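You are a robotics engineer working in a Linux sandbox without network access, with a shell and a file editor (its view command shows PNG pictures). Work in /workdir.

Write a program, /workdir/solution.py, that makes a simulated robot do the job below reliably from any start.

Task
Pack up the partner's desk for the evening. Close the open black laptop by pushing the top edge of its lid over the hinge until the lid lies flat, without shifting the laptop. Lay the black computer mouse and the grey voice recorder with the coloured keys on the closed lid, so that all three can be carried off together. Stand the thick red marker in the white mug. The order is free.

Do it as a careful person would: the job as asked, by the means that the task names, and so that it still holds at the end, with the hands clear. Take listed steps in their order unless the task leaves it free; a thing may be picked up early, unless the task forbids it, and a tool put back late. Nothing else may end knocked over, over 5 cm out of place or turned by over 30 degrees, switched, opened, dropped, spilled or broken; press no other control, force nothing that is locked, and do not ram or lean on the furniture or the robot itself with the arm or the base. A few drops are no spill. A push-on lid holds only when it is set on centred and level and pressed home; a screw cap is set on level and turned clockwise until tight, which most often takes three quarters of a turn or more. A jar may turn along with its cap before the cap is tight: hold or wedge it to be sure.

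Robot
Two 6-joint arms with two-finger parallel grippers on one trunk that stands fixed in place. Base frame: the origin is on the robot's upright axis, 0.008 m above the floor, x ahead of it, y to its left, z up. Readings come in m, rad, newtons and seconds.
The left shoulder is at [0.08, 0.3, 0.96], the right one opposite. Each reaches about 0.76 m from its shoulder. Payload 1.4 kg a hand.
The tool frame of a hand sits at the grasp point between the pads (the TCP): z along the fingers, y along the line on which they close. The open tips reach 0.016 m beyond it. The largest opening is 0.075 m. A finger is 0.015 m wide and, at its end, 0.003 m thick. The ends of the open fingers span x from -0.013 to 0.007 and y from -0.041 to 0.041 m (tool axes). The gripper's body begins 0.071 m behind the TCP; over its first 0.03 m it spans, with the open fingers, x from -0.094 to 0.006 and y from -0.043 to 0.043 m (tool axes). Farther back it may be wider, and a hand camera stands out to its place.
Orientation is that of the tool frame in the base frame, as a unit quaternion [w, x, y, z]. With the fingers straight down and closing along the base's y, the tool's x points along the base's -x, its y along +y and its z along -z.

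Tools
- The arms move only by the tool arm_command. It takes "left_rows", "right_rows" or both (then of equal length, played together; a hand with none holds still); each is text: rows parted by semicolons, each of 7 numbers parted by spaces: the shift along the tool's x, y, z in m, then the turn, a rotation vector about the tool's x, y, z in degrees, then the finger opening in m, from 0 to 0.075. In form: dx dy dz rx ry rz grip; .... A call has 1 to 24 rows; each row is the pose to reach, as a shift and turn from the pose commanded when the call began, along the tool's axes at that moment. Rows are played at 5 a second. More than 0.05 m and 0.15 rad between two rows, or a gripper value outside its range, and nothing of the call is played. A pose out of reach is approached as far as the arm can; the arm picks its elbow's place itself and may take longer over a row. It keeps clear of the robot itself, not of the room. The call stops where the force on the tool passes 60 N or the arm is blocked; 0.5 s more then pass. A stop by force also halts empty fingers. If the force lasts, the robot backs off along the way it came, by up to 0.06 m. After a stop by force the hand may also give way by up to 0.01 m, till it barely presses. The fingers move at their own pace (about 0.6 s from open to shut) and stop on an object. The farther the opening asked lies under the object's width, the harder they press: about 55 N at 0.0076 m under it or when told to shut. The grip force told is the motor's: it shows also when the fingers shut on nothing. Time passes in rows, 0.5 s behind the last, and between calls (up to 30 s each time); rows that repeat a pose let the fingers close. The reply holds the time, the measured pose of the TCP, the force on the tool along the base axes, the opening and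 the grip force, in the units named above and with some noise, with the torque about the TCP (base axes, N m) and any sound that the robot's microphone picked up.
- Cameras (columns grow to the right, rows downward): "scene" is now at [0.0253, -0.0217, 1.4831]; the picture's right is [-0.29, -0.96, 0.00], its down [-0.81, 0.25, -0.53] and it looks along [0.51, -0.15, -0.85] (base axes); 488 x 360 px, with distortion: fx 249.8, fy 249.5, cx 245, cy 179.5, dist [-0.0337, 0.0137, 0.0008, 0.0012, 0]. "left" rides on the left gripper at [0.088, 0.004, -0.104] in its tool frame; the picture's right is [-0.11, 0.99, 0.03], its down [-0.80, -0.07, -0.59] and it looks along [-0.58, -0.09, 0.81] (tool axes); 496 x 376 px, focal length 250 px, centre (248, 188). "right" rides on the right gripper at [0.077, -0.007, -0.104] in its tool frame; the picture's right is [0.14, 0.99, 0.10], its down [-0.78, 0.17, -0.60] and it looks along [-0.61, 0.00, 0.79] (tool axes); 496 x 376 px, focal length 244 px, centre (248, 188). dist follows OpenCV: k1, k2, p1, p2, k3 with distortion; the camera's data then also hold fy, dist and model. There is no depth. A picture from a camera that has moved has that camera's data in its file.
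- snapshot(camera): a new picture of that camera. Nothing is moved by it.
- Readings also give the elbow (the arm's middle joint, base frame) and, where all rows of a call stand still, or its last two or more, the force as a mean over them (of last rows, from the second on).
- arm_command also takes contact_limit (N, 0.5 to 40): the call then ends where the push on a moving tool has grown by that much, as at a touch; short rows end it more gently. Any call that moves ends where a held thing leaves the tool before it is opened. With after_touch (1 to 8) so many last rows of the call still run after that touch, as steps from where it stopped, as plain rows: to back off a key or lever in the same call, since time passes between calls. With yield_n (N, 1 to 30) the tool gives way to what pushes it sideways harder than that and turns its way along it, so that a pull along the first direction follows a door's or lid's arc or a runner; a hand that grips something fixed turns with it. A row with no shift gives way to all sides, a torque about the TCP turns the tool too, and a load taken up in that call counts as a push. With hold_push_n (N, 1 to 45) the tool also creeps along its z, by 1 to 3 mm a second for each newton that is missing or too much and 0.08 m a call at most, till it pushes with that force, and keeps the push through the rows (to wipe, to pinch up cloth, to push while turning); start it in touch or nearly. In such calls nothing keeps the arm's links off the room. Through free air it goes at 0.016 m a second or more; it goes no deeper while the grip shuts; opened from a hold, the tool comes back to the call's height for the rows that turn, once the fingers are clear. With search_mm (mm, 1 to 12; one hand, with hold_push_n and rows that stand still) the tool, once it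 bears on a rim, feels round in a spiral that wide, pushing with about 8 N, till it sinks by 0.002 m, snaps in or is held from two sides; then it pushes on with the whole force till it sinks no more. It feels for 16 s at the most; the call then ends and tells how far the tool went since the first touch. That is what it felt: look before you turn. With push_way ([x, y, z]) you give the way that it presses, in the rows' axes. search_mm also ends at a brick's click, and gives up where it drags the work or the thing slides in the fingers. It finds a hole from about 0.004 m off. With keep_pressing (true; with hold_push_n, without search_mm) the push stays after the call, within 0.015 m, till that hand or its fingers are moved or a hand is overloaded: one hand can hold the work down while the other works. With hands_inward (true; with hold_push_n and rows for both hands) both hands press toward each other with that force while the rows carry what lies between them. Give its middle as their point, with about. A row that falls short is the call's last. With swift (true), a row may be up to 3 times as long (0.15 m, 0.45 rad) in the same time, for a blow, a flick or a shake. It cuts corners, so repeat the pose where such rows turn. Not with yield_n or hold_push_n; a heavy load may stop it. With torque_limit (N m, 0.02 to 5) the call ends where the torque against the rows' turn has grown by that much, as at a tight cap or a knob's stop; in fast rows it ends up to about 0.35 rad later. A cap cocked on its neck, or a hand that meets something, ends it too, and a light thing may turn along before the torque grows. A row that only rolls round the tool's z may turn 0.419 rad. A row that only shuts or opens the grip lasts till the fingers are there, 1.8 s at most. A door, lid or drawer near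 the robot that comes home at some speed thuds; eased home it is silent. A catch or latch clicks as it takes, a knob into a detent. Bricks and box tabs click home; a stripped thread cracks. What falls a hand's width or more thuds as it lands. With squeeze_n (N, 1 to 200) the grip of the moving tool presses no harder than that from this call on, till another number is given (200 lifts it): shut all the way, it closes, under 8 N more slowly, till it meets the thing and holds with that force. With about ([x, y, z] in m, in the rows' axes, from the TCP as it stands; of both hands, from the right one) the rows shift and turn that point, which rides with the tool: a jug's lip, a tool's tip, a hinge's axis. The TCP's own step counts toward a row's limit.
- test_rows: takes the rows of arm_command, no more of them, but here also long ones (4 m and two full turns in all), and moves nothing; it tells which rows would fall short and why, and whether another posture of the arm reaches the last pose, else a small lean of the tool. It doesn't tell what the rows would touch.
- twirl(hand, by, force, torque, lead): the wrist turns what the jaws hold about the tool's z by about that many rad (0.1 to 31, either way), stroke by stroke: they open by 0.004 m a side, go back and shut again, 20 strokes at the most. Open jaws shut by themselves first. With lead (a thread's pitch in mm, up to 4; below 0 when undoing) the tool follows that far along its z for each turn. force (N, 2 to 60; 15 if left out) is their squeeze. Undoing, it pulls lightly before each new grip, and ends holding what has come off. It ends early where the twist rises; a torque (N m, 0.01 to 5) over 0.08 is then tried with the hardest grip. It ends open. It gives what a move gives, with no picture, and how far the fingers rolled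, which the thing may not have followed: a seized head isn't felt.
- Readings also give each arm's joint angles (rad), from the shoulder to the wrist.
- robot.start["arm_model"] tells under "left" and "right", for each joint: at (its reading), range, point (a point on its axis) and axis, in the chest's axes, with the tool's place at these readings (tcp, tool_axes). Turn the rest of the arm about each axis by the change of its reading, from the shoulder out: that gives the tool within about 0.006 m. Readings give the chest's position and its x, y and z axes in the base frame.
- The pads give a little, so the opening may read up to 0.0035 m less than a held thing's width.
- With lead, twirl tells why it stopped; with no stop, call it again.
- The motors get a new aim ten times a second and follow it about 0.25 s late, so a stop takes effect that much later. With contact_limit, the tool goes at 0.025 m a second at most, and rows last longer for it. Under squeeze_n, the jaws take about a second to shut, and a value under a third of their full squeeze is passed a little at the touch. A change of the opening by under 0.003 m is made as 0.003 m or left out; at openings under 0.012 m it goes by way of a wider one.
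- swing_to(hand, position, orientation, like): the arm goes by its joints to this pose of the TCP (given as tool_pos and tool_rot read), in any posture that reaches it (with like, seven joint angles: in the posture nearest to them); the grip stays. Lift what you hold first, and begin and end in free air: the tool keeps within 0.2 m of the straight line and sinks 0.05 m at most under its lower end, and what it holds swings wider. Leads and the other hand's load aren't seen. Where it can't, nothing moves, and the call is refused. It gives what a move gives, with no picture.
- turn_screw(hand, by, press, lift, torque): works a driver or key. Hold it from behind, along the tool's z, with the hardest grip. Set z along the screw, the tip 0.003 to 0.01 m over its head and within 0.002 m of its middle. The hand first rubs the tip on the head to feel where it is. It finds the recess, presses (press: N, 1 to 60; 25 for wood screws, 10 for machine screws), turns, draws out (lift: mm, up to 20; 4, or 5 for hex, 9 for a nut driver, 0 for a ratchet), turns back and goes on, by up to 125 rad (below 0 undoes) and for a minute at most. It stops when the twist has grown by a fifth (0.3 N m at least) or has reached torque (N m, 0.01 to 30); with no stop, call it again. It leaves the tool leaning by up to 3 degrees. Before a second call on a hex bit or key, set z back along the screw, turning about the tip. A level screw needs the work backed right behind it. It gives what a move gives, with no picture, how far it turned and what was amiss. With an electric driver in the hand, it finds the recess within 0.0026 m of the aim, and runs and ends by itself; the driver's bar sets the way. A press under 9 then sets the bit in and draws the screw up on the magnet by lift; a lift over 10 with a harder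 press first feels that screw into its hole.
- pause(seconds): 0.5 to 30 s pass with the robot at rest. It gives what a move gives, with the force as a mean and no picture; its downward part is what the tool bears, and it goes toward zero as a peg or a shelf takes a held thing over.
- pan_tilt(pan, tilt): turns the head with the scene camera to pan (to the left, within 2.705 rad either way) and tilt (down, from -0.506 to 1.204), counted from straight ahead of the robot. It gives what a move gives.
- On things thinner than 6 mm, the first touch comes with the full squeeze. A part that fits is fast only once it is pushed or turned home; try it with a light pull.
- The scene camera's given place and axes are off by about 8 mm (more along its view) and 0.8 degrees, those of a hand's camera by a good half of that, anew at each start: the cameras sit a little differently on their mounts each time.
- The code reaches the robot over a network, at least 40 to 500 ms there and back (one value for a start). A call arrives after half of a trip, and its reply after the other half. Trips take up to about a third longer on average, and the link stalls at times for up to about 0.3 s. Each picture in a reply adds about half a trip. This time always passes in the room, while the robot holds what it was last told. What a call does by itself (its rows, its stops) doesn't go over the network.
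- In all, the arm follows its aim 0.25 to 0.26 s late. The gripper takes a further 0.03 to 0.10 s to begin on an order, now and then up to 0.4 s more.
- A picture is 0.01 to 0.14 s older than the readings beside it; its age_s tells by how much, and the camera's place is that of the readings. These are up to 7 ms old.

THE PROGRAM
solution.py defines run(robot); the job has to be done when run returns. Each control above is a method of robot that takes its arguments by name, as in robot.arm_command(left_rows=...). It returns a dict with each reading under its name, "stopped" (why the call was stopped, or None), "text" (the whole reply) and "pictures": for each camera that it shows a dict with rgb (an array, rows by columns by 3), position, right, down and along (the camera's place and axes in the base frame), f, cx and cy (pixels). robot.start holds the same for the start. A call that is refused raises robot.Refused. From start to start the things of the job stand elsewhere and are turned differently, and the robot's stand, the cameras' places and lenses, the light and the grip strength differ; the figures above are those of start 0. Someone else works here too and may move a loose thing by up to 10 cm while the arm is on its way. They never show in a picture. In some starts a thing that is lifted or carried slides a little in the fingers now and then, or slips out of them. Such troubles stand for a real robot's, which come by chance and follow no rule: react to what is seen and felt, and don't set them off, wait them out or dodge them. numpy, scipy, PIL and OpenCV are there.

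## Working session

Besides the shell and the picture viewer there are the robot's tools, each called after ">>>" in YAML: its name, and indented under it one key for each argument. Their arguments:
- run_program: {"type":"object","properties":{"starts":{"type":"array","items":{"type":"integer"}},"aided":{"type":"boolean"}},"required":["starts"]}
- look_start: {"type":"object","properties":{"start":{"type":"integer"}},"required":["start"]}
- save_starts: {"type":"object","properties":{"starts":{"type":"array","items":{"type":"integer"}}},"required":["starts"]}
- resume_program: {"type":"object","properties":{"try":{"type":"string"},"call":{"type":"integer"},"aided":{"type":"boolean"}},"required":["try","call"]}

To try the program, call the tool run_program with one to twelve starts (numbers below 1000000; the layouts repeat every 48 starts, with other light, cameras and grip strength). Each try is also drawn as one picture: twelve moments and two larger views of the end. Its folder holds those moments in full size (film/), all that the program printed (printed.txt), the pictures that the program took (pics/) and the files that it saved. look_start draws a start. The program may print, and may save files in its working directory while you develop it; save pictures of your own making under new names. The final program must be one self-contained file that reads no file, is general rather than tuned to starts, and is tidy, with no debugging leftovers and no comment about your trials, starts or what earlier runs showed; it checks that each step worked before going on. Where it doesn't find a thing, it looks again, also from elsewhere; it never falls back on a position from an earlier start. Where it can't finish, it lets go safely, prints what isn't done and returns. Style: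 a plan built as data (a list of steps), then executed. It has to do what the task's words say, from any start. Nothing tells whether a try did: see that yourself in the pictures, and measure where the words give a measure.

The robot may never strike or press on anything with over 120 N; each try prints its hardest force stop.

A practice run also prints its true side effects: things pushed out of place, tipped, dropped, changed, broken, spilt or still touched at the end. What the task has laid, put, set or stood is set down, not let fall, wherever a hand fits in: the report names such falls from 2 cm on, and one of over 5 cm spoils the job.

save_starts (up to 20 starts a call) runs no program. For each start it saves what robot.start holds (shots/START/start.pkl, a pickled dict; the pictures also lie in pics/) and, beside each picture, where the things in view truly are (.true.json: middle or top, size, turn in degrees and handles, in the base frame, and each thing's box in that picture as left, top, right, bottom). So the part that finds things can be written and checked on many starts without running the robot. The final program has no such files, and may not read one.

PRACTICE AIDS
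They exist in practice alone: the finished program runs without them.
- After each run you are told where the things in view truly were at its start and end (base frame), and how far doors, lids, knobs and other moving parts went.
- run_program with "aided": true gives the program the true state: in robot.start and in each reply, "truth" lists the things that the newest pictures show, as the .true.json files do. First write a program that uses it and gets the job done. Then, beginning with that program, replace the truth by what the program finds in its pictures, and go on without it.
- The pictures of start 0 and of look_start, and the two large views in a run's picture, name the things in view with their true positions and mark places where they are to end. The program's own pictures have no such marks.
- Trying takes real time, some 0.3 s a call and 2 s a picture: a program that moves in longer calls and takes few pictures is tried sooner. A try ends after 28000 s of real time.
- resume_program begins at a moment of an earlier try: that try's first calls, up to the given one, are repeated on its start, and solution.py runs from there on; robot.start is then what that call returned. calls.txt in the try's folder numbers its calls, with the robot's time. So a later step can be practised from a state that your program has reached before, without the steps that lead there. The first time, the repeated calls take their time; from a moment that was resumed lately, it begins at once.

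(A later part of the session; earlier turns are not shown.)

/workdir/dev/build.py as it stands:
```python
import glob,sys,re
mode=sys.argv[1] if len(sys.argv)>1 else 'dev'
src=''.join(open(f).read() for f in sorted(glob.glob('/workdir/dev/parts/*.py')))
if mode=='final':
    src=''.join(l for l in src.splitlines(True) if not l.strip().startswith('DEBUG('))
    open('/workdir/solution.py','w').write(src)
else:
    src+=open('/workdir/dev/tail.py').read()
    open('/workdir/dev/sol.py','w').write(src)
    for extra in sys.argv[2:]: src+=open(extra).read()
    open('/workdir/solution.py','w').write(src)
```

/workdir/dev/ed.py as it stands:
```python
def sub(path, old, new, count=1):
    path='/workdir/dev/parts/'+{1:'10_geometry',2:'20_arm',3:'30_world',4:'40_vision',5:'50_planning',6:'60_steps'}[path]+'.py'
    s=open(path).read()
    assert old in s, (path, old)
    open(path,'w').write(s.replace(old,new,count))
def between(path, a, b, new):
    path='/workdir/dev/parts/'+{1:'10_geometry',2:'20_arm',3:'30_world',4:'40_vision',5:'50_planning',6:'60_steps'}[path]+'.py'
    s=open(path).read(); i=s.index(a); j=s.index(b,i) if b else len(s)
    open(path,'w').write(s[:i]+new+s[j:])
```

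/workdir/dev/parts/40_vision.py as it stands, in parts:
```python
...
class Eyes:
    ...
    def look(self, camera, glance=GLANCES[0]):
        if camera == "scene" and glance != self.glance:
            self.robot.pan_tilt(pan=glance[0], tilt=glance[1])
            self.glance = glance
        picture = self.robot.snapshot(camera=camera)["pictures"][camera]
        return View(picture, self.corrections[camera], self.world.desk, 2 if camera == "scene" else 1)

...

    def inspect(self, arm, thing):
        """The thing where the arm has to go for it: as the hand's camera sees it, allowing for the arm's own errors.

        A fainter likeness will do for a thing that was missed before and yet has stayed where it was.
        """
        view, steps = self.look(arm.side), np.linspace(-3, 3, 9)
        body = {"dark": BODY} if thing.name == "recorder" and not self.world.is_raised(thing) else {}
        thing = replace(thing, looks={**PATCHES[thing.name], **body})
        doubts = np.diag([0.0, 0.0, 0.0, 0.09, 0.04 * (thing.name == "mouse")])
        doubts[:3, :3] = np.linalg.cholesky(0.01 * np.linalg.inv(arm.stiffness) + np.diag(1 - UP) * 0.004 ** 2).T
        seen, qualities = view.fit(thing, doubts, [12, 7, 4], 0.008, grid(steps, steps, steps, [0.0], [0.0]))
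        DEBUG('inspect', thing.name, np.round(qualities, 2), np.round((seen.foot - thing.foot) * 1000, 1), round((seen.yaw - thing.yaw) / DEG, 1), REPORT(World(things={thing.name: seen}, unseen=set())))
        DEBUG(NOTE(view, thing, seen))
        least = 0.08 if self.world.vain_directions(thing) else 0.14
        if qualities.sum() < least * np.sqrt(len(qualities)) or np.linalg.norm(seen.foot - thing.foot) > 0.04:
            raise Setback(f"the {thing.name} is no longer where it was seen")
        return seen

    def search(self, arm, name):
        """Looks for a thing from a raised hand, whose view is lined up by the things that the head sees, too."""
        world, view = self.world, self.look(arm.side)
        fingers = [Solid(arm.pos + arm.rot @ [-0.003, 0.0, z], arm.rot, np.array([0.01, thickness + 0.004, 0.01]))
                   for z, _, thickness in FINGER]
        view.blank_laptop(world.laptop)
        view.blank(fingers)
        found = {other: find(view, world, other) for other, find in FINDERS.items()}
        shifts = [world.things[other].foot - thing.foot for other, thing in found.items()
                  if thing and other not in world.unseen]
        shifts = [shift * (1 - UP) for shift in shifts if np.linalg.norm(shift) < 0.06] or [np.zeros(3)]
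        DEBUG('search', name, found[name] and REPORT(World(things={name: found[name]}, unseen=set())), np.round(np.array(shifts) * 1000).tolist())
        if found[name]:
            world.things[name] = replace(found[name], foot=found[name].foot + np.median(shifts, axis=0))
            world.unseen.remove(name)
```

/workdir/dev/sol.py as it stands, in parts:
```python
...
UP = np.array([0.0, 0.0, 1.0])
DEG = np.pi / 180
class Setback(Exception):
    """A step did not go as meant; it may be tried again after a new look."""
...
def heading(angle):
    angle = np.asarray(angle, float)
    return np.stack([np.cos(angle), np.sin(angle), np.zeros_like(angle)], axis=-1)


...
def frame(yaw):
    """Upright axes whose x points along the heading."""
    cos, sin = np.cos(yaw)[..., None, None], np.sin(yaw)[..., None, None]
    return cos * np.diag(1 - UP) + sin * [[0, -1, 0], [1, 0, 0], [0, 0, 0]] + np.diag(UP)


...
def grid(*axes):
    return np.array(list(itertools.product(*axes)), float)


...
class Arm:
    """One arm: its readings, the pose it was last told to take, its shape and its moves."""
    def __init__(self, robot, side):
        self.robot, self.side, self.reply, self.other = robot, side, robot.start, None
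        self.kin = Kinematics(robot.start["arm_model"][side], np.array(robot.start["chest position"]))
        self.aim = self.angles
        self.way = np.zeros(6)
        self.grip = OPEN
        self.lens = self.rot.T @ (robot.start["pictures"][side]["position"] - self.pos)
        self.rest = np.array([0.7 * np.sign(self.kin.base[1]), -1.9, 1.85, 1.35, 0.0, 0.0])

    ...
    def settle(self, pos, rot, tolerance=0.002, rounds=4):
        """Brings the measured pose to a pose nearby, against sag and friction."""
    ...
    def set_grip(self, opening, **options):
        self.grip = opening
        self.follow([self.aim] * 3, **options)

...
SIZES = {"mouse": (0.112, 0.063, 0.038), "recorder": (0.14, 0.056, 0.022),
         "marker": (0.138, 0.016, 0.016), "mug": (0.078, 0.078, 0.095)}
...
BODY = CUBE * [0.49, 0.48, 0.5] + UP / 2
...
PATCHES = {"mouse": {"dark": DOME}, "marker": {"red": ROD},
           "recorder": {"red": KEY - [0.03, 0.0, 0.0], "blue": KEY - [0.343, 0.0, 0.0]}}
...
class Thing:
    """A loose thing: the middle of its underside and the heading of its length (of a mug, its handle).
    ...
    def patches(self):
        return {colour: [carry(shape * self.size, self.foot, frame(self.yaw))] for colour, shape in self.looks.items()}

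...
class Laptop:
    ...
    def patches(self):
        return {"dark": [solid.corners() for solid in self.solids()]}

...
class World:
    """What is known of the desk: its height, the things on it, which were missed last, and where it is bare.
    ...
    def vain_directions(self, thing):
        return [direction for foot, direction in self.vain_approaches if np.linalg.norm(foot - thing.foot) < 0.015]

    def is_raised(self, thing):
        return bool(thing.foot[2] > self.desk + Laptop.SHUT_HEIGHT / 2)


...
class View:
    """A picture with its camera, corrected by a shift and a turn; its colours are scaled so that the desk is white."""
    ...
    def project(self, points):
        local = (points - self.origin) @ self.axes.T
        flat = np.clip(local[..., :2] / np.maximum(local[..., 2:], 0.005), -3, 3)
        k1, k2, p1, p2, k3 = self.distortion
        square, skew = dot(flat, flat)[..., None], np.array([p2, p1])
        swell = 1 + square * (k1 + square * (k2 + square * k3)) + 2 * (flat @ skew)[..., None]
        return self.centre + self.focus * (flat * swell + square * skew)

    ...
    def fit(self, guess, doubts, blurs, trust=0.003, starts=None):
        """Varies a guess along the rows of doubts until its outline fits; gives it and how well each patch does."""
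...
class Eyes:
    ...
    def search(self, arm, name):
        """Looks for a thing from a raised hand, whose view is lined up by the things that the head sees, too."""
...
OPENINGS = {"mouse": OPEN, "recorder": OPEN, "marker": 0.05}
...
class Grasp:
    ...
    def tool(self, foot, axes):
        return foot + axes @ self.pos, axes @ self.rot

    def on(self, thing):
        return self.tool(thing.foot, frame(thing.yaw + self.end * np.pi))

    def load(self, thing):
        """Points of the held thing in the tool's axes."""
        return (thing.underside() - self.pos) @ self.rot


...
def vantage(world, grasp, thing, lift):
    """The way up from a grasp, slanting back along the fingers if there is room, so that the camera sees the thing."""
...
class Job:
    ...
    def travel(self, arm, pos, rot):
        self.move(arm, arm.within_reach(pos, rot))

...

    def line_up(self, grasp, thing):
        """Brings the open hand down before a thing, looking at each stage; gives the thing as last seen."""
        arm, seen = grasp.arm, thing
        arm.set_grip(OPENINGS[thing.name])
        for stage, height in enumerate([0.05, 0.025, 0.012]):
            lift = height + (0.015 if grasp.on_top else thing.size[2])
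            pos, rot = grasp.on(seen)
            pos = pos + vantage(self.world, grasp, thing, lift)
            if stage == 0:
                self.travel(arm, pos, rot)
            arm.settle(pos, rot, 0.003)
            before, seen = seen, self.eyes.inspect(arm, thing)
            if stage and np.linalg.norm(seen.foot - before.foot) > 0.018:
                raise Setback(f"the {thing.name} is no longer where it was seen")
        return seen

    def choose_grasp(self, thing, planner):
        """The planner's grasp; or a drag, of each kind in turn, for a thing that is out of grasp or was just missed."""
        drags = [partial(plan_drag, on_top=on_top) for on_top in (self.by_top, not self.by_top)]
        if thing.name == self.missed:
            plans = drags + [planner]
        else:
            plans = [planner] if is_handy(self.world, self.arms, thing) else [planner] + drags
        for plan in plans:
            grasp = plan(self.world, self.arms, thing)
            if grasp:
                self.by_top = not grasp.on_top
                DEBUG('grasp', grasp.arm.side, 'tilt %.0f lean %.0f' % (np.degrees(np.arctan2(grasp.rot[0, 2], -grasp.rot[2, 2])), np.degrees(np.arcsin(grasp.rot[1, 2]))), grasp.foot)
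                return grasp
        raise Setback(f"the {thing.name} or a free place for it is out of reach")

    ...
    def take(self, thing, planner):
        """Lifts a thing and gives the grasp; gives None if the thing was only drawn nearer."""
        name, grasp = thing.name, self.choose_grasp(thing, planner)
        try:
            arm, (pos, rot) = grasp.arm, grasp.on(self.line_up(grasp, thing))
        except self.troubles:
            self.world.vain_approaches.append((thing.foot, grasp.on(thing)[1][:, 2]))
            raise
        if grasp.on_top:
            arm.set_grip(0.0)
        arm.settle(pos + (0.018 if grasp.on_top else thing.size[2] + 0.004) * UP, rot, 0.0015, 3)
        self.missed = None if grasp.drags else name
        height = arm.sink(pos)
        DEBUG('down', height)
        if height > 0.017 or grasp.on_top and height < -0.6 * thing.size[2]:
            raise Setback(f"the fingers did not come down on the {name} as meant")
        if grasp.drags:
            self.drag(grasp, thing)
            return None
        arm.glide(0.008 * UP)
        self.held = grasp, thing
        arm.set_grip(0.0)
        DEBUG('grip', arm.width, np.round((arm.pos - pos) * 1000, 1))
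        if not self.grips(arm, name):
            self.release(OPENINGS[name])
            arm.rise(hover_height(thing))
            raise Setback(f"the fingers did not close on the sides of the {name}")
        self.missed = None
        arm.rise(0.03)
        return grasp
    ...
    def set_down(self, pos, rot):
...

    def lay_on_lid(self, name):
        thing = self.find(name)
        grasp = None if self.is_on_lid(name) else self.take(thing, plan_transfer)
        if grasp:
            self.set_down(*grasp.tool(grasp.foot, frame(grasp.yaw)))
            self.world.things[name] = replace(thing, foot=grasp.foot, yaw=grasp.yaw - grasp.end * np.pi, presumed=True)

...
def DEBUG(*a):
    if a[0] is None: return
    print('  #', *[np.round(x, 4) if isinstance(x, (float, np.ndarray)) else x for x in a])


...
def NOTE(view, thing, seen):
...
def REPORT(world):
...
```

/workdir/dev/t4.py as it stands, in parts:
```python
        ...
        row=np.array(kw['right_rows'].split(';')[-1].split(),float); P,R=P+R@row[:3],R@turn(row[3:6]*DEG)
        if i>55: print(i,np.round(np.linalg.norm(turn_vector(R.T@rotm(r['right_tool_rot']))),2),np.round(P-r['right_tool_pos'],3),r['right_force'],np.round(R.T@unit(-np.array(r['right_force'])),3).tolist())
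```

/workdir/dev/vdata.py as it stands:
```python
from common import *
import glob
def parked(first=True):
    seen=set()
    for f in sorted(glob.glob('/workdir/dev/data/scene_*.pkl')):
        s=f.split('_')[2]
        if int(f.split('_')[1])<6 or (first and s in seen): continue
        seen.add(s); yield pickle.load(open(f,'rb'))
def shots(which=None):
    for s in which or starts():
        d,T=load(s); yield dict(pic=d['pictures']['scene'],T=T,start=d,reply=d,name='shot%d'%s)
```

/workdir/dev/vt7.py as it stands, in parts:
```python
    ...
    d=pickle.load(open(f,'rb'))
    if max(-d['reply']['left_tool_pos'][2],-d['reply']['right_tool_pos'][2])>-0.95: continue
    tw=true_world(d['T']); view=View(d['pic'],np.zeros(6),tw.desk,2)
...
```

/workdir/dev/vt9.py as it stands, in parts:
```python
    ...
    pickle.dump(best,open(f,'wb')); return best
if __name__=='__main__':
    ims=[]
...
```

```bash
cd /workdir/runs/052_start38 && grep -v -e "cand" -e "   lid" -e "sink" -e "held" debug.txt | cut -c1-190; ls *.jpg
```

```text
  # STEP find the laptop
  #    snap 6 scene
  #    red in mug 0.0
  # survey L(-4,-24,7|-1 a101.0/105.0) rec(-9,-23,7|7) mug(-14,-27,7|-157) mar(-1,-20,7|0) mou(-11,-26,7|1)
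  # STEP feel the desk's height
  # touch cost left 2.2803 [0.384 0.38 ] pitch 90
  #    snap 9 left
  # tip left left [-1.   4.8 -0. ]
  # desk 0.7427 [0.743, 0.838]
  #    snap 18 scene
  # tip scene left [-20.5  -2.9  -0. ]
  # touch cost right 2.0343 [ 0.456 -0.508] pitch 90
  #    snap 23 right
  # tip right right [-2.5  3.2 -0. ]
  # desk 0.7431 [0.743, 0.838]
  #    snap 32 scene
  # tip scene right [ 2.7 -9.8 -0. ]
  #    snap 35 scene
  #    red in mug 0.0
  # survey L(13,-22,0|-1 a102.1/105.0) rec(12,-21,0|-2) mug(10,-23,0|-157) mar(18,-17,0|0) mou(11,-23,0|-2)
  # STEP shut the laptop
  # plan right 0.0 0.3544 [33.12 42.08  0.55]
  # miss -0.0001
  #    snap 79 scene
  #    red in mug 0.0
  # survey L(12,-20,0|-1 a48.1/47.7) rec(13,-22,0|5) mug(10,-22,0|-157) mar(18,-17,0|0) mou(11,-23,0|-2)
  # STEP shut the laptop
  # plan right 0.0 0.2056 [33.12 36.08  0.55]
  # miss -0.0028
  #    snap 110 scene
  #    red in mug 0.0
  # survey L(13,-19,0|-0 a34.5/36.8) rec(12,-22,0|2) mug(10,-22,0|-157) mar(19,-17,0|0) mou(12,-23,0|-2)
  # STEP shut the laptop
  # plan right 0.0 0.1922 None
  # miss -0.003
  # call 137 ['heard: thud']
  #    snap 148 scene
  #    red in mug 0.0
  # survey L(13,-21,0|-1 a0.0/-0.0) rec(12,-18,0|-4) mug(10,-22,0|-157) mar(18,-18,0|-0) mou(11,-23,0|-2)
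  # STEP lay the voice recorder on the lid
  # transfer cost 0.2374 pick 0.1904 best pick 0.0
  # grasp right tilt 22 lean 0 [ 0.5727 -0.1236  0.7669]
  #    snap 152 right
  # inspect recorder [0.3  0.11 0.1 ] [-12.8  41.1  18.7] 2.8 rec(-1,23,19|-1)
Setback: the recorder is no longer where it was seen
  #    snap 155 scene
  #    red in mug 0.0
  # survey L(12,-20,0|-1 a0.0/-0.0) rec(13,-21,0|2) mug(10,-23,0|-157) mar(20,-16,0|-0) mou(11,-24,0|-0)
  # STEP lay the voice recorder on the lid
  # transfer cost 2.3903 pick 2.2121 best pick 0.1963
  # grasp left tilt 45 lean 0 [ 0.4225 -0.1321  0.7669]
  #    snap 159 left
  # inspect recorder [0.09 0.08 0.14] [-12.8  21.3  -4.4] 0.3 rec(0,0,-4|2)
  #    snap 162 left
  # inspect recorder [0.38 0.06 0.09] [-12.2  20.4  -0.6] -1.7 rec(1,-1,-1|0)
  #    snap 164 left
  # inspect recorder [0.43 0.06 0.08] [-11.8  20.9  -1.6] -0.8 rec(1,-1,-2|1)
  # down -0.0034
  # grip 0.0563 [ 1.  -0.5 -3.2]
  # set down -0.0004 0.0563
  #    snap 188 scene
  #    red in mug 0.0
  # survey L(12,-20,0|-1 a0.0/-0.0) rec(13,-15,-1|-6) mug(10,-22,0|-157) mar(20,-15,0|0) mou(11,-23,0|-2)
  # STEP lay the mouse on the lid
  # transfer cost 2.2221 pick 1.8973 best pick 1.5786
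  # grasp left tilt 45 lean -6 [ 0.5704 -0.0987  0.7669]
  #    snap 192 left
  # inspect mouse [0.28] [ -9.7  23.9 -11.5] 1.6 mou(1,1,-12|-1)
  #    snap 194 left
  # inspect mouse [0.38] [-13.5  22.9  -4.7] -0.7 mou(-2,0,-5|-3)
  #    snap 196 left
  # inspect mouse [0.34] [-5.7 18.7 -9.7] -4.7 mou(5,-5,-10|-7)
  # down 0.0003
  # grip 0.0591 [0.6 1.2 0.5]
  # set down -0.0063 0.0588
  #    snap 224 scene
  #    red in mug 0.0
  # survey L(12,-20,0|-1 a0.0/-0.0) rec(10,-15,-1|7) mug(10,-22,0|-157) mar(20,-15,0|-0) mou(10,-19,-1|-0)
  # STEP stand the marker in the mug
  # marker cost 0.5747 pick 0.0
  # grasp left tilt 0 lean 0 None
  #    snap 228 left
  # inspect marker [0.75] [-28.8  28.4  -0.1] 5.3 mar(-9,13,0|5)
Setback: the marker is no longer where it was seen
  #    snap 231 scene
  #    red in mug 0.0
  # survey L(12,-21,0|-1 a0.0/-0.0) rec(11,-15,-1|-8) mug(10,-22,0|-157) mar(19,-17,0|-0) mou(12,-17,-1|-2)
  # STEP stand the marker in the mug
  # marker cost 0.8506 pick 0.3385
  # grasp left tilt -30 lean 0 None
  #    snap 236 left
  # inspect marker [0.63] [-18.3  25.4   1.1] 5.3 mar(0,8,1|5)
  #    snap 238 left
  # inspect marker [0.57] [-16.6  25.7   3. ] 5.2 mar(2,9,3|5)
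  #    snap 240 left
  # inspect marker [0.61] [-14.2  28.2   0.5] 5.5 mar(4,11,0|5)
  # down -0.0053
  # grip 0.0148 [ 3.7 -1.6 -4.9]
  #    snap 254 scene
  # mug mug(6,-22,0|-167) [0. 0. 0.] tip True [ 15. -23.  -0.]
  # in mug -0.0087 0.0146
  #    snap 280 scene
  #    red in mug 0.09980941
  # survey L(12,-21,0|-1 a0.0/-0.0) rec(14,-15,-1|-9) mug(9,-22,0|22) mar(13,-13,-5|-70) mou(16,-19,-1|-3)
The desk is packed up.
fit_152_recorder.jpg
fit_159_recorder.jpg
fit_162_recorder.jpg
fit_164_recorder.jpg
fit_192_mouse.jpg
fit_194_mouse.jpg
fit_196_mouse.jpg
fit_228_marker.jpg
fit_236_marker.jpg
fit_238_marker.jpg
fit_240_marker.jpg
```

```bash
cd /workdir/dev && cat > offs.py <<'E'
import glob,re,numpy as np
rows=[];mags=[]
num=r'-?\d+\.?\d*(?:e[-+]\d+)?'
for f in sorted(glob.glob('../runs/04[67]_*/debug.txt')+glob.glob('../runs/050_*/debug.txt')):
    berth=off=None;done=False
    for l in open(f):
        if l.startswith('  # grasp'):
            side=l.split()[2]; m=re.search(r'\[(.*)\]',l); berth=np.array(re.findall(num,m.group(1)),float)*1000 if m else None; offs=[];done=False
        elif l.startswith('  # inspect'):
            name=l.split()[2]; b=re.findall(r'\[(.*?)\]',l); offs.append(np.array(re.findall(num,b[1]),float))
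            seen=np.array(re.findall(num,l[l.rindex('('):]),float)
        elif l.startswith('  # grip'): mags.append([np.linalg.norm(o) for o in offs])
        elif l.startswith('  # set down'): done=True
        elif l.startswith('Setback'): berth=None
        elif l.startswith('  # survey') and done and berth is not None:
            m=re.search(name[:3]+r'\((.*?)\)',l); p=np.array(re.findall(num,m.group(1)),float)
            rows.append((f[8:-10],side,name,offs[-1][:2],p[:2]-berth[:2],seen[:2],berth[:2])); done=False
O=np.array([r[3] for r in rows]);E=np.array([r[4] for r in rows])
ok=np.linalg.norm(E,axis=1)<60
print(len(rows),ok.sum())
for k in (0,.3,.5,.7,.85,1): d=np.linalg.norm((E+k*O)[ok],axis=1); print(k,np.sqrt((d**2).mean()).round(1),d.max().round())
m=np.array(mags);print(np.percentile(m,[50,90,97,100],axis=0).round())
E
python3 offs.py; head -30 vt11.py | cut -c1-170; grep -l "inspect" *.py; cat ../runs/051_start38/pics/145_right.json | head -c 600; cat ed.py
```

```text
60 59
0 16.2 34.0
0.3 15.3 35.0
0.5 15.0 38.0
0.7 15.1 40.0
0.85 15.4 42.0
1 15.9 44.0
[[10. 10. 10.]
 [19. 18. 17.]
 [24. 24. 24.]
 [37. 36. 33.]]
from vt9 import *
ims=[]
for n in sys.argv[1:]:
    b=grab('/workdir/runs/'+n); w=true_world(b['T']); t=w.things['recorder']; L=w.laptop
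    v=View(b['pic'],np.zeros(6),w.desk,2); w.laptop=find_laptop(v,w.desk,L); v.blank_laptop(w.laptop)
    c=v.project(L.foot).astype(int); sl=np.s_[c[1]-130:c[1]+130,c[0]-150:c[0]+150]
    ims+=[cv2.resize(b['pic']['rgb'],None,fx=2,fy=2)[sl],np.uint8(255*v.colours['pale'][sl])]
sheet(ims,4,'/tmp/a.png')
final_051.py
offs.py
sol.py
{"position": [0.3267, 0.0078, 0.9013], "right": [-0.4514, 0.8863, -0.1028], "down": [0.3562, 0.2846, 0.89], "along": [0.8182, 0.3651, -0.4442], "f": 245.6, "cx": 248.0, "cy": 188.0, "age_s": 0.045}def sub(path, old, new, count=1):
    path='/workdir/dev/parts/'+{1:'10_geometry',2:'20_arm',3:'30_world',4:'40_vision',5:'50_planning',6:'60_steps'}[path]+'.py'
    s=open(path).read()
    assert old in s, (path, old)
    open(path,'w').write(s.replace(old,new,count))
def between(path, a, b, new):
    path='/workdir/dev/parts/'+{1:'10_geometry',2:'20_arm',3:'30_world',4:'40_vision',5:'50_planning',6:'60_steps'}[path]+'.py'
    s=open(path).read(); i=s.index(a); j=s.index(b,i) if b else len(s)
    open(path,'w').write(s[:i]+new+s[j:])
```

```bash
cd /workdir/dev && cat > insp_data.py <<'E'
import glob,re,pickle,json,types,numpy as np
from PIL import Image
from sol import *
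num=r'-?\d+\.?\d*(?:e[-+]\d+)?'
cases=[]
for f in sorted(glob.glob('../runs/04[67]_*/debug.txt')+glob.glob('../runs/050_*/debug.txt')):
    log=pickle.load(open(f[:-9]+'log.pkl','rb')); rob=types.SimpleNamespace(start=log[0][2]); cur=[]
    for l in open(f):
        if l.startswith('  # grasp'): cur=[]
        elif 'snap' in l: n,side=int(l.split()[2]),l.split()[3]
        elif l.startswith('  # survey'): desk=float(re.findall(num,l)[2])/1000
        elif l.startswith('  # inspect'):
            name=l.split()[2]; b=re.findall(r'\[(.*?)\]',l); off=np.array(re.findall(num,b[1]),float)
            dyaw=float(l[l.rindex(']')+1:].split()[0]); seen=np.array(re.findall(num,l[l.rindex('('):]),float)
            arm=Arm(rob,side); arm.reply=log[n][2]
            c=dict(id=f[8:-10]+':%d'%n,name=name,side=side,pic=log[n][2]['pictures'][side],stiff=arm.stiffness,pos=arm.pos,rot=arm.rot,width=arm.width,desk=desk,
                   foot=(seen[:3]-off)/1000,yaw=(seen[3]-dyaw)*DEG,seen=seen[:3]/1000,q=b[0],stage=len(cur),good=False)
            cur.append(c); cases.append(c)
        elif l.startswith('  # grip'):
            if abs(float(l.split()[2])-SIZES[name][1])<0.009:
                for c in cur: c['good']=True
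        elif 'no longer where' in l and cur: cur[-1]['moved']=True
pickle.dump(cases,open('/tmp/insp.pkl','wb'))
print(len(cases),sum(c['good'] for c in cases))
for c in cases:
    if c.get('moved'): print(c['id'],c['name'],c['stage'],c['q'],np.round((c['seen']-c['foot'])*1000))
E
python3 insp_data.py
```

```text
Traceback (most recent call last):
  File "/workdir/dev/insp_data.py", line 16, in <module>
    c=dict(id=f[8:-10]+':%d'%n,name=name,side=side,pic=log[n][2]['pictures'][side],stiff=arm.stiffness,pos=arm.pos,rot=arm.rot,width=arm.width,desk=desk,
                                                                                         ^^^^^^^^^^^^^
  File "/workdir/dev/sol.py", line 214, in stiffness
    levers = self.kin.levers(self.angles)[0]
                             ^^^^^^^^^^^
  File "/workdir/dev/sol.py", line 203, in angles
    return self.kin.solve(self.pos, self.rot)[0]
                          ^^^^^^^^
  File "/workdir/dev/sol.py", line 191, in pos
    return np.array(self.reply[self.side + "_tool_pos"])
                    ~~~~~~~~~~^^^^^^^^^^^^^^^^^^^^^^^^^
KeyError: 'left_tool_pos'
```

```bash
cd /workdir/dev && sed -i "s/arm.reply=log\[n\]\[2\]$/arm.reply=[e[2] for e in log[:n] if side+'_tool_pos' in e[2]][-1]/" insp_data.py && python3 insp_data.py; nproc
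```

```text
350 276
046_start116:252 mouse 0 0.02 [  1. -16.   2.]
046_start130:158 recorder 1 0.   0.03 0.16 [ -2. -11. -11.]
046_start130:166 recorder 0 0.   0.06 0.17 [ -4. -13. -13.]
046_start130:174 recorder 0 -0.01  0.12  0.11 [  0. -11.  -8.]
046_start130:181 recorder 0 -0.    0.13  0.09 [-3. -7. -8.]
046_start130:190 recorder 1 0.   0.03 0.16 [ -2. -11. -11.]
046_start130:230 mouse 1 0.28 [-15.  -7.   4.]
046_start130:337 recorder 2 0.   0.07 0.15 [ -3.  -6. -13.]
046_start130:349 recorder 2 0.   0.06 0.15 [  1. -12. -12.]
046_start130:361 recorder 2 0.   0.09 0.14 [  1. -11. -12.]
046_start130:373 recorder 2 0.   0.06 0.15 [ -1. -11. -12.]
046_start130:387 recorder 2 0.   0.06 0.16 [ -0.  -9. -13.]
046_start131:153 mouse 1 -0. [12.  1.  4.]
047_start100:200 mouse 1 0.07 [17. -1.  8.]
047_start112:337 mouse 0 -0.01 [11.  4.  3.]
047_start122:177 mouse 1 0.08 [  8. -26.  13.]
047_start125:175 mouse 0 -0. [ 2. -4.  2.]
047_start130:158 recorder 1 0.   0.03 0.15 [ -1. -10. -11.]
2
```

```bash
cd /workdir/dev && cat > insp_test.py <<'E'
import pickle,json,types,sys,time,numpy as np
from PIL import Image
from sol import *
cases=pickle.load(open('/tmp/insp.pkl','rb'))
def failed():
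    log=pickle.load(open('../runs/052_start38/log.pkl','rb')); rob=types.SimpleNamespace(start=log[0][2]); out=[]
    for n in (145,154,202,211,213,216,329,337,339,384,393,395,397):
        p={k:np.array(v) for k,v in json.load(open('../runs/051_start38/pics/%d_right.json'%n)).items()}; p['rgb']=np.array(Image.open('../runs/051_start38/pics/%d_right.png'%n).convert('RGB'))
        arm=Arm(rob,'right'); p0=rob.start['pictures']['right']; ax=lambda p:np.array([p[k] for k in('right','down','along')]).T
        rot=ax(p)@ax(p0).T@arm.rot; pos=p['position']-rot@arm.lens
        arm.reply={'right_tool_pos':pos,'right_tool_rot':np.roll(Rotation.from_matrix(rot).as_quat(),1)}
        true=np.array([0.439,0.101,0.743]) if n<160 else np.array([0.407,0.068,0.743])
        out.append(dict(id='38:%d'%n,name='recorder',side='right',pic=p,stiff=arm.stiffness,pos=pos,rot=arm.rot,width=0.075,desk=0.743,foot=true+[0.012,-0.021,0],yaw=(200 if n<160 else 178)*DEG,seen=true))
    return out
def insp(c,shift=0,wide=1,body=True,trust=0.008,n=9):
    view=View(c['pic'],np.zeros(6),c['desk'],1); steps=np.linspace(-3,3,n)
    thing=Thing(c['name'],c['foot']+shift,c['yaw'],np.array(SIZES[c['name']]))
    b={"dark":BODY} if body and thing.name=='recorder' and thing.foot[2]<c['desk']+0.012 else {}
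    thing=replace(thing,looks={**PATCHES[thing.name],**b})
    doubts=np.diag([0,0,0,0.09,0.04*(thing.name=='mouse')])
    doubts[:3,:3]=np.linalg.cholesky(0.01*np.linalg.inv(c['stiff'])+np.diag(1-UP)*(0.004*wide)**2).T
    seen,q=view.fit(thing,doubts,[12,7,4],trust,grid(steps,steps,steps,[0.],[0.]))
    return view,thing,seen,q
def draw(c,view,thing,seen):
    im=np.ascontiguousarray(c['pic']['rgb']).copy()
    for t,col in ((thing,(0,120,255)),(seen,(0,255,0))):
        for parts in t.patches().values():
            for p in parts: cv2.polylines(im,[cv2.convexHull(np.int32(view.project(p)*16))],True,col,1,cv2.LINE_AA,4)
    cv2.putText(im,c['id'],(4,14),0,0.5,(255,255,0)); return im
def sheet(ims,cols,path,s=0.75):
    ims=[cv2.resize(i,None,fx=s,fy=s,interpolation=cv2.INTER_AREA) for i in ims]; ims+=[0*ims[0]]*(-len(ims)%cols)
    Image.fromarray(np.vstack([np.hstack(ims[i:i+cols]) for i in range(0,len(ims),cols)])).save(path)
if __name__=='__main__':
    ims=[]
    for c in failed():
        s=c['id']
        for kw in (dict(),dict(wide=4),dict(wide=4,n=13)):
            v,t,seen,q=insp(c,**kw); s+=' | %s %s'%(np.round(q,2),np.round((seen.foot-t.foot)*1000))
        print(s); ims.append(draw(c,v,t,seen))
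    sheet(ims[:12],4,'/tmp/a.png')
E
python3 insp_test.py
```

```text
38:145 | [ 0.   -0.    0.14] [-3.  2. -1.] | [0.31 0.07 0.11] [-11.  50.  12.] | [0.26 0.07 0.13] [-16.  45.  17.]
38:154 | [0.   0.   0.02] [-7.  5. -4.] | [-0.   -0.    0.13] [-7. 47.  3.] | [ 0.13 -0.01  0.15] [-28.  45.  21.]
38:202 | [-0.    0.    0.14] [ -4. -10.  -2.] | [0.4  0.44 0.18] [-52.  47.   6.] | [0.42 0.45 0.17] [-52.  47.   6.]
38:211 | [-0.   -0.    0.16] [-2.  0. -1.] | [0.6  0.17 0.04] [-54.  55.   7.] | [0.6  0.18 0.07] [-57.  54.   9.]
38:213 | [0.   0.   0.13] [-1. -4. -3.] | [0.6  0.09 0.11] [-44.  55.   1.] | [0.61 0.1  0.12] [-48.  53.   3.]
38:216 | [0.   0.01 0.14] [-3. -3. -6.] | [0.47 0.07 0.15] [-56.  51.   6.] | [0.47 0.07 0.15] [-55.  51.   6.]
38:329 | [ 0.   -0.   -0.01] [ 1. -5. -1.] | [0.51 0.2  0.11] [-21.  68.  12.] | [0.45 0.23 0.12] [-23.  67.  14.]
38:337 | [ 0.    0.   -0.01] [ 1. -5. -1.] | [0.41 0.09 0.07] [-31.  66.  21.] | [0.4  0.09 0.07] [-32.  65.  21.]
38:339 | [ 0.   -0.    0.11] [ 2. 15.  8.] | [0.4  0.1  0.08] [-22.  66.  16.] | [0.38 0.09 0.13] [-42.  59.  20.]
38:384 | [-0.    0.    0.26] [-5. -1. -2.] | [0.5  0.22 0.09] [-13.  48.  10.] | [0.41 0.27 0.1 ] [-16.  48.  13.]
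38:393 | [-0.   -0.    0.17] [-3.  4. -2.] | [0.57 0.13 0.15] [-6. 53. 13.] | [0.55 0.14 0.14] [-8. 52. 13.]
38:395 | [-0.    0.    0.14] [-0. -2. -1.] | [0.45 0.12 0.12] [-35.  42.  19.] | [0.51 0.06 0.16] [-9. 49. 12.]
38:397 | [0.26 0.02 0.03] [-4. 30. 11.] | [0.23 0.13 0.15] [-35.  47.  18.] | [0.36 0.04 0.12] [-6. 49. 12.]
```

View /tmp/a.png

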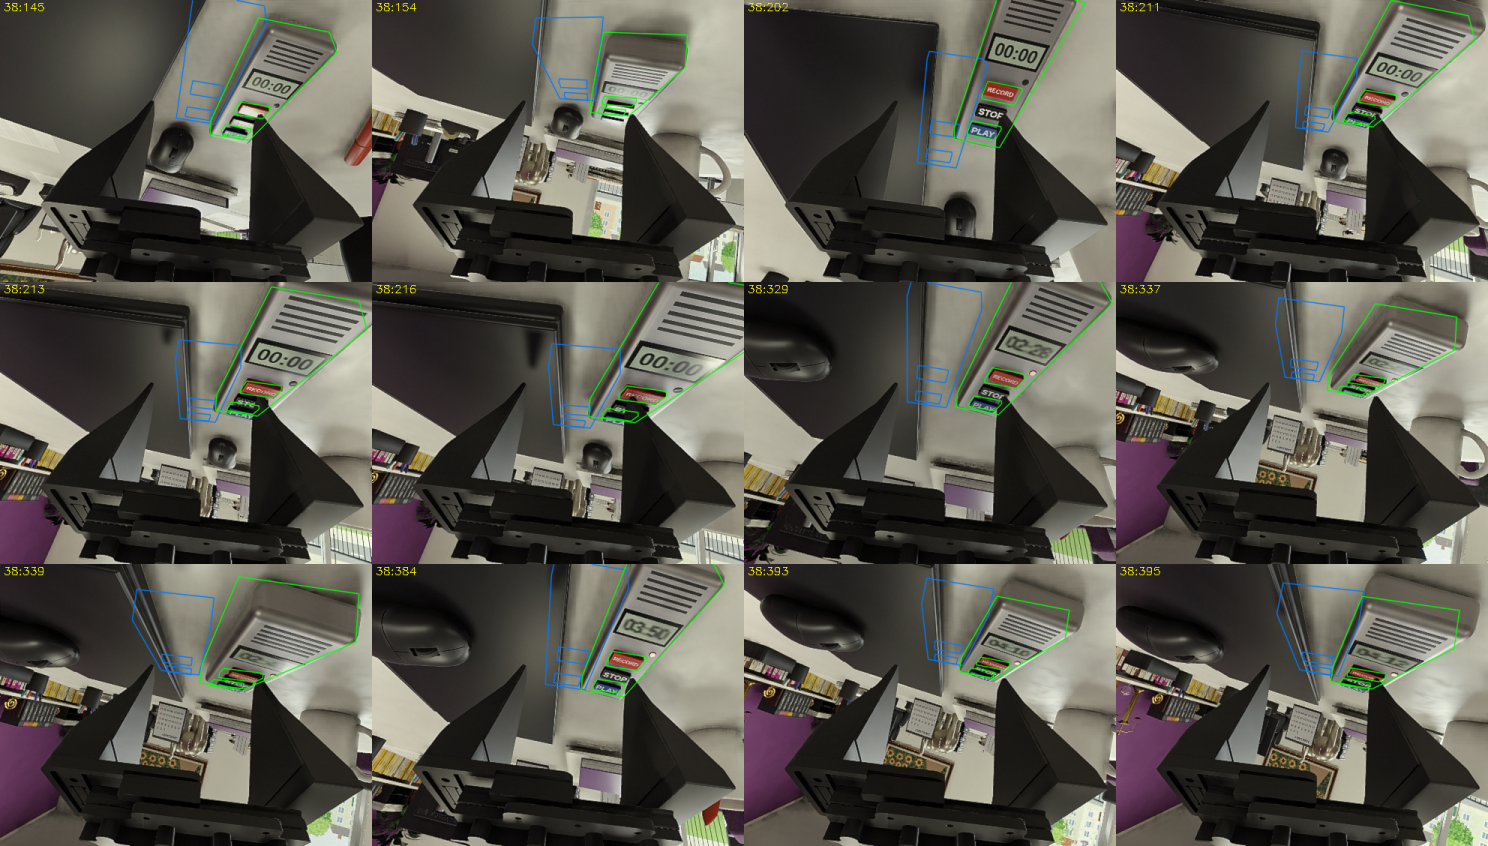

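```bash
cd /workdir/dev && cat > insp_t2.py <<'E'
from insp_test import *
from multiprocessing import Pool
def one(c):
    rng=np.random.default_rng(abs(hash(c['id']))%1000); sh=0.045*heading(rng.uniform(0,6.28))
    t0=time.time(); r=[insp(c,s,w)[2:] for s in (0,sh) for w in (1,4)]
    return [(s.foot,q) for s,q in r],time.time()-t0
if __name__=='__main__':
    with Pool(2) as p: R=p.map(one,cases)
    pickle.dump(R,open('/tmp/R.pkl','wb'))
    print('time per fit',np.mean([r[1] for r in R])/4)
    pick=lambda n,w:w if w[1][0]>1.5*n[1][0]+0.15 else n
    stat={}
    for c,(r,_) in zip(cases,R):
        if pick(*r[:2]) is r[1] or c.get('moved') and c['name']=='mouse': print(c['id'],c['name'],'good' if c['good'] else 'moved' if c.get('moved') else '',*['%s %s'%(np.round(q,2),np.round((f-c['foot'])*1000)) for f,q in r[:2]])
        if c['good']:
            e=lambda x:np.linalg.norm(x[0]-r[0][0]); acc=lambda x:x[1].sum()>0.08*np.sqrt(len(x[1])) and x[1][:2].sum()>0.025
            new=pick(*r[2:]); stat.setdefault(c['name'],[]).append([e(r[2])<0.025,acc(r[2]) and e(r[2])>0.025,e(new)<0.025,acc(new) and e(new)>0.025,e(r[3])<0.025,r[0][1][:2].sum()<0.025])
    for k,v in stat.items(): print(k,len(v),np.mean(v,axis=0).round(2))
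E
OMP_NUM_THREADS=1 timeout 560 python3 insp_t2.py
```

```text
time per fit 0.1568175310747964
046_start116:252 mouse moved [0.02] [  6. -14.   3.] [0.18] [-12. -64.   1.]
046_start130:230 mouse moved [0.24] [-13.  -9.  -3.] [0.25] [-14. -11.  -5.]
046_start131:153 mouse moved [-0.] [12.  1.  4.] [0.52] [-64. -19.   5.]
047_start100:200 mouse moved [0.27] [43.  1. 18.] [0.28] [54.  9.  8.]
047_start112:337 mouse moved [-0.01] [11.  3.  3.] [0.53] [-65. -53.   9.]
047_start122:177 mouse moved [0.1] [  5. -32.  14.] [0.49] [ 31. -46.  17.]
047_start125:175 mouse moved [-0.] [ 1. -2.  1.] [-0.] [ 1. 28. -5.]
recorder 90 [0.62 0.23 0.76 0.22 0.91 0.  ]
mouse 102 [0.8  0.18 0.85 0.15 0.98 0.  ]
marker 84 [0.57 0.15 0.85 0.15 0.98 0.  ]
```

```bash
cd /workdir/dev && grep -n "DEBUG" parts/40_vision.py | grep -i inspect; grep -n "NOTE" parts/*.py; python3 - <<'E'
from ed import *
between(4,'    def inspect(self, arm, thing):','    def search(self, arm, name):','''    def inspect(self, arm, thing, least):
        """The thing where the arm has to go for it: as the hand's camera sees it, allowing for the arm's own errors.

        A fit farther afield counts only if it is much better; one by the body alone, without the colours, never does.
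        """
        view, steps, fits = self.look(arm.side), np.linspace(-3, 3, 9), []
        body = {"dark": BODY} if thing.name == "recorder" and not self.world.is_raised(thing) else {}
        thing = replace(thing, looks={**PATCHES[thing.name], **body})
        doubts = np.diag([0.0, 0.0, 0.0, 0.09, 0.04 * (thing.name == "mouse")])
        for spread in (0.004, 0.016):
            doubts[:3, :3] = np.linalg.cholesky(0.01 * np.linalg.inv(arm.stiffness) + np.diag(1 - UP) * spread ** 2).T
            fits.append(view.fit(thing, doubts, [12, 7, 4], 0.008, grid(steps, steps, steps, [0.0], [0.0])))
        near, far = (qualities[0] for _, qualities in fits)
        seen, qualities = fits[1] if far > 1.5 * near + 0.15 else fits[0]
        DEBUG('inspect', thing.name, np.round(qualities, 2), np.round((seen.foot - thing.foot) * 1000, 1), round((seen.yaw - thing.yaw) / DEG, 1), REPORT(World(things={thing.name: seen}, unseen=set())))
        DEBUG(NOTE(view, thing, seen))
        if qualities.sum() < least * np.sqrt(len(qualities)) or qualities[:len(PATCHES[thing.name])].sum() < 0.025:
            raise Setback(f"the {thing.name} is no longer where it was seen")
        return seen

''')
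between(6,'    def line_up(self, grasp, thing):','    def choose_grasp(','''    def line_up(self, grasp, thing):
        """Brings the open hand down before a thing, looking at each stage; gives the thing as last seen.

        A thing that was missed before and yet has stayed where it was may look fainter, and farther off at first.
        """
        arm, expected, seen = grasp.arm, thing, thing
        stages, least = [(0.05, 0.04), (0.025, 0.018), (0.012, 0.018)], 0.14
        if self.world.vain_directions(thing):
            stages, least = [(0.05, 0.08)] + stages, 0.08
        arm.set_grip(OPENINGS[thing.name])
        for height, leeway in stages:
            lift = height + (0.015 if grasp.on_top else thing.size[2])
            pos, rot = grasp.on(seen)
            pos = pos + vantage(self.world, grasp, thing, lift)
            if seen is thing:
                self.travel(arm, pos, rot)
            arm.settle(pos, rot, 0.003)
            before, seen = seen, self.eyes.inspect(arm, expected, least)
            miss = np.linalg.norm(seen.foot - before.foot)
            if miss > leeway:
                raise Setback(f"the {thing.name} is no longer where it was seen")
            if miss > 0.035:
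                expected = replace(thing, foot=np.r_[seen.foot[:2], thing.foot[2]])
        return seen

''')
sub(6,'''            arm, (pos, rot) = grasp.arm, grasp.on(self.line_up(grasp, thing))
''','''            seen = self.line_up(grasp, thing)
''')
sub(6,'''            raise
        if grasp.on_top:
''','''            raise
        arm, (pos, rot) = grasp.arm, grasp.on(seen)
        if grasp.on_top:
''')
sub(6,"        self.held = grasp, thing\n","        self.held = grasp, seen\n")
sub(6,'''    def lay_on_lid(self, name):
''','''    def lay_on_lid(self, name):
        """Moves a thing toward the lid; part of the error that the hand found at the thing also holds there."""
''')
sub(6,'''            self.set_down(*grasp.tool(grasp.foot, frame(grasp.yaw)))
''','''            error = (self.held[1].foot - thing.foot) * (1 - UP)
            self.set_down(*grasp.tool(grasp.foot + 0.6 * error, frame(grasp.yaw)))
''')
E
python3 build.py dev && python3 -c "import sol"
```

```text
362:        DEBUG('inspect', thing.name, np.round(qualities, 2), np.round((seen.foot - thing.foot) * 1000, 1), round((seen.yaw - thing.yaw) / DEG, 1), REPORT(World(things={thing.name: seen}, unseen=set())))
parts/40_vision.py:363:        DEBUG(NOTE(view, thing, seen))
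```

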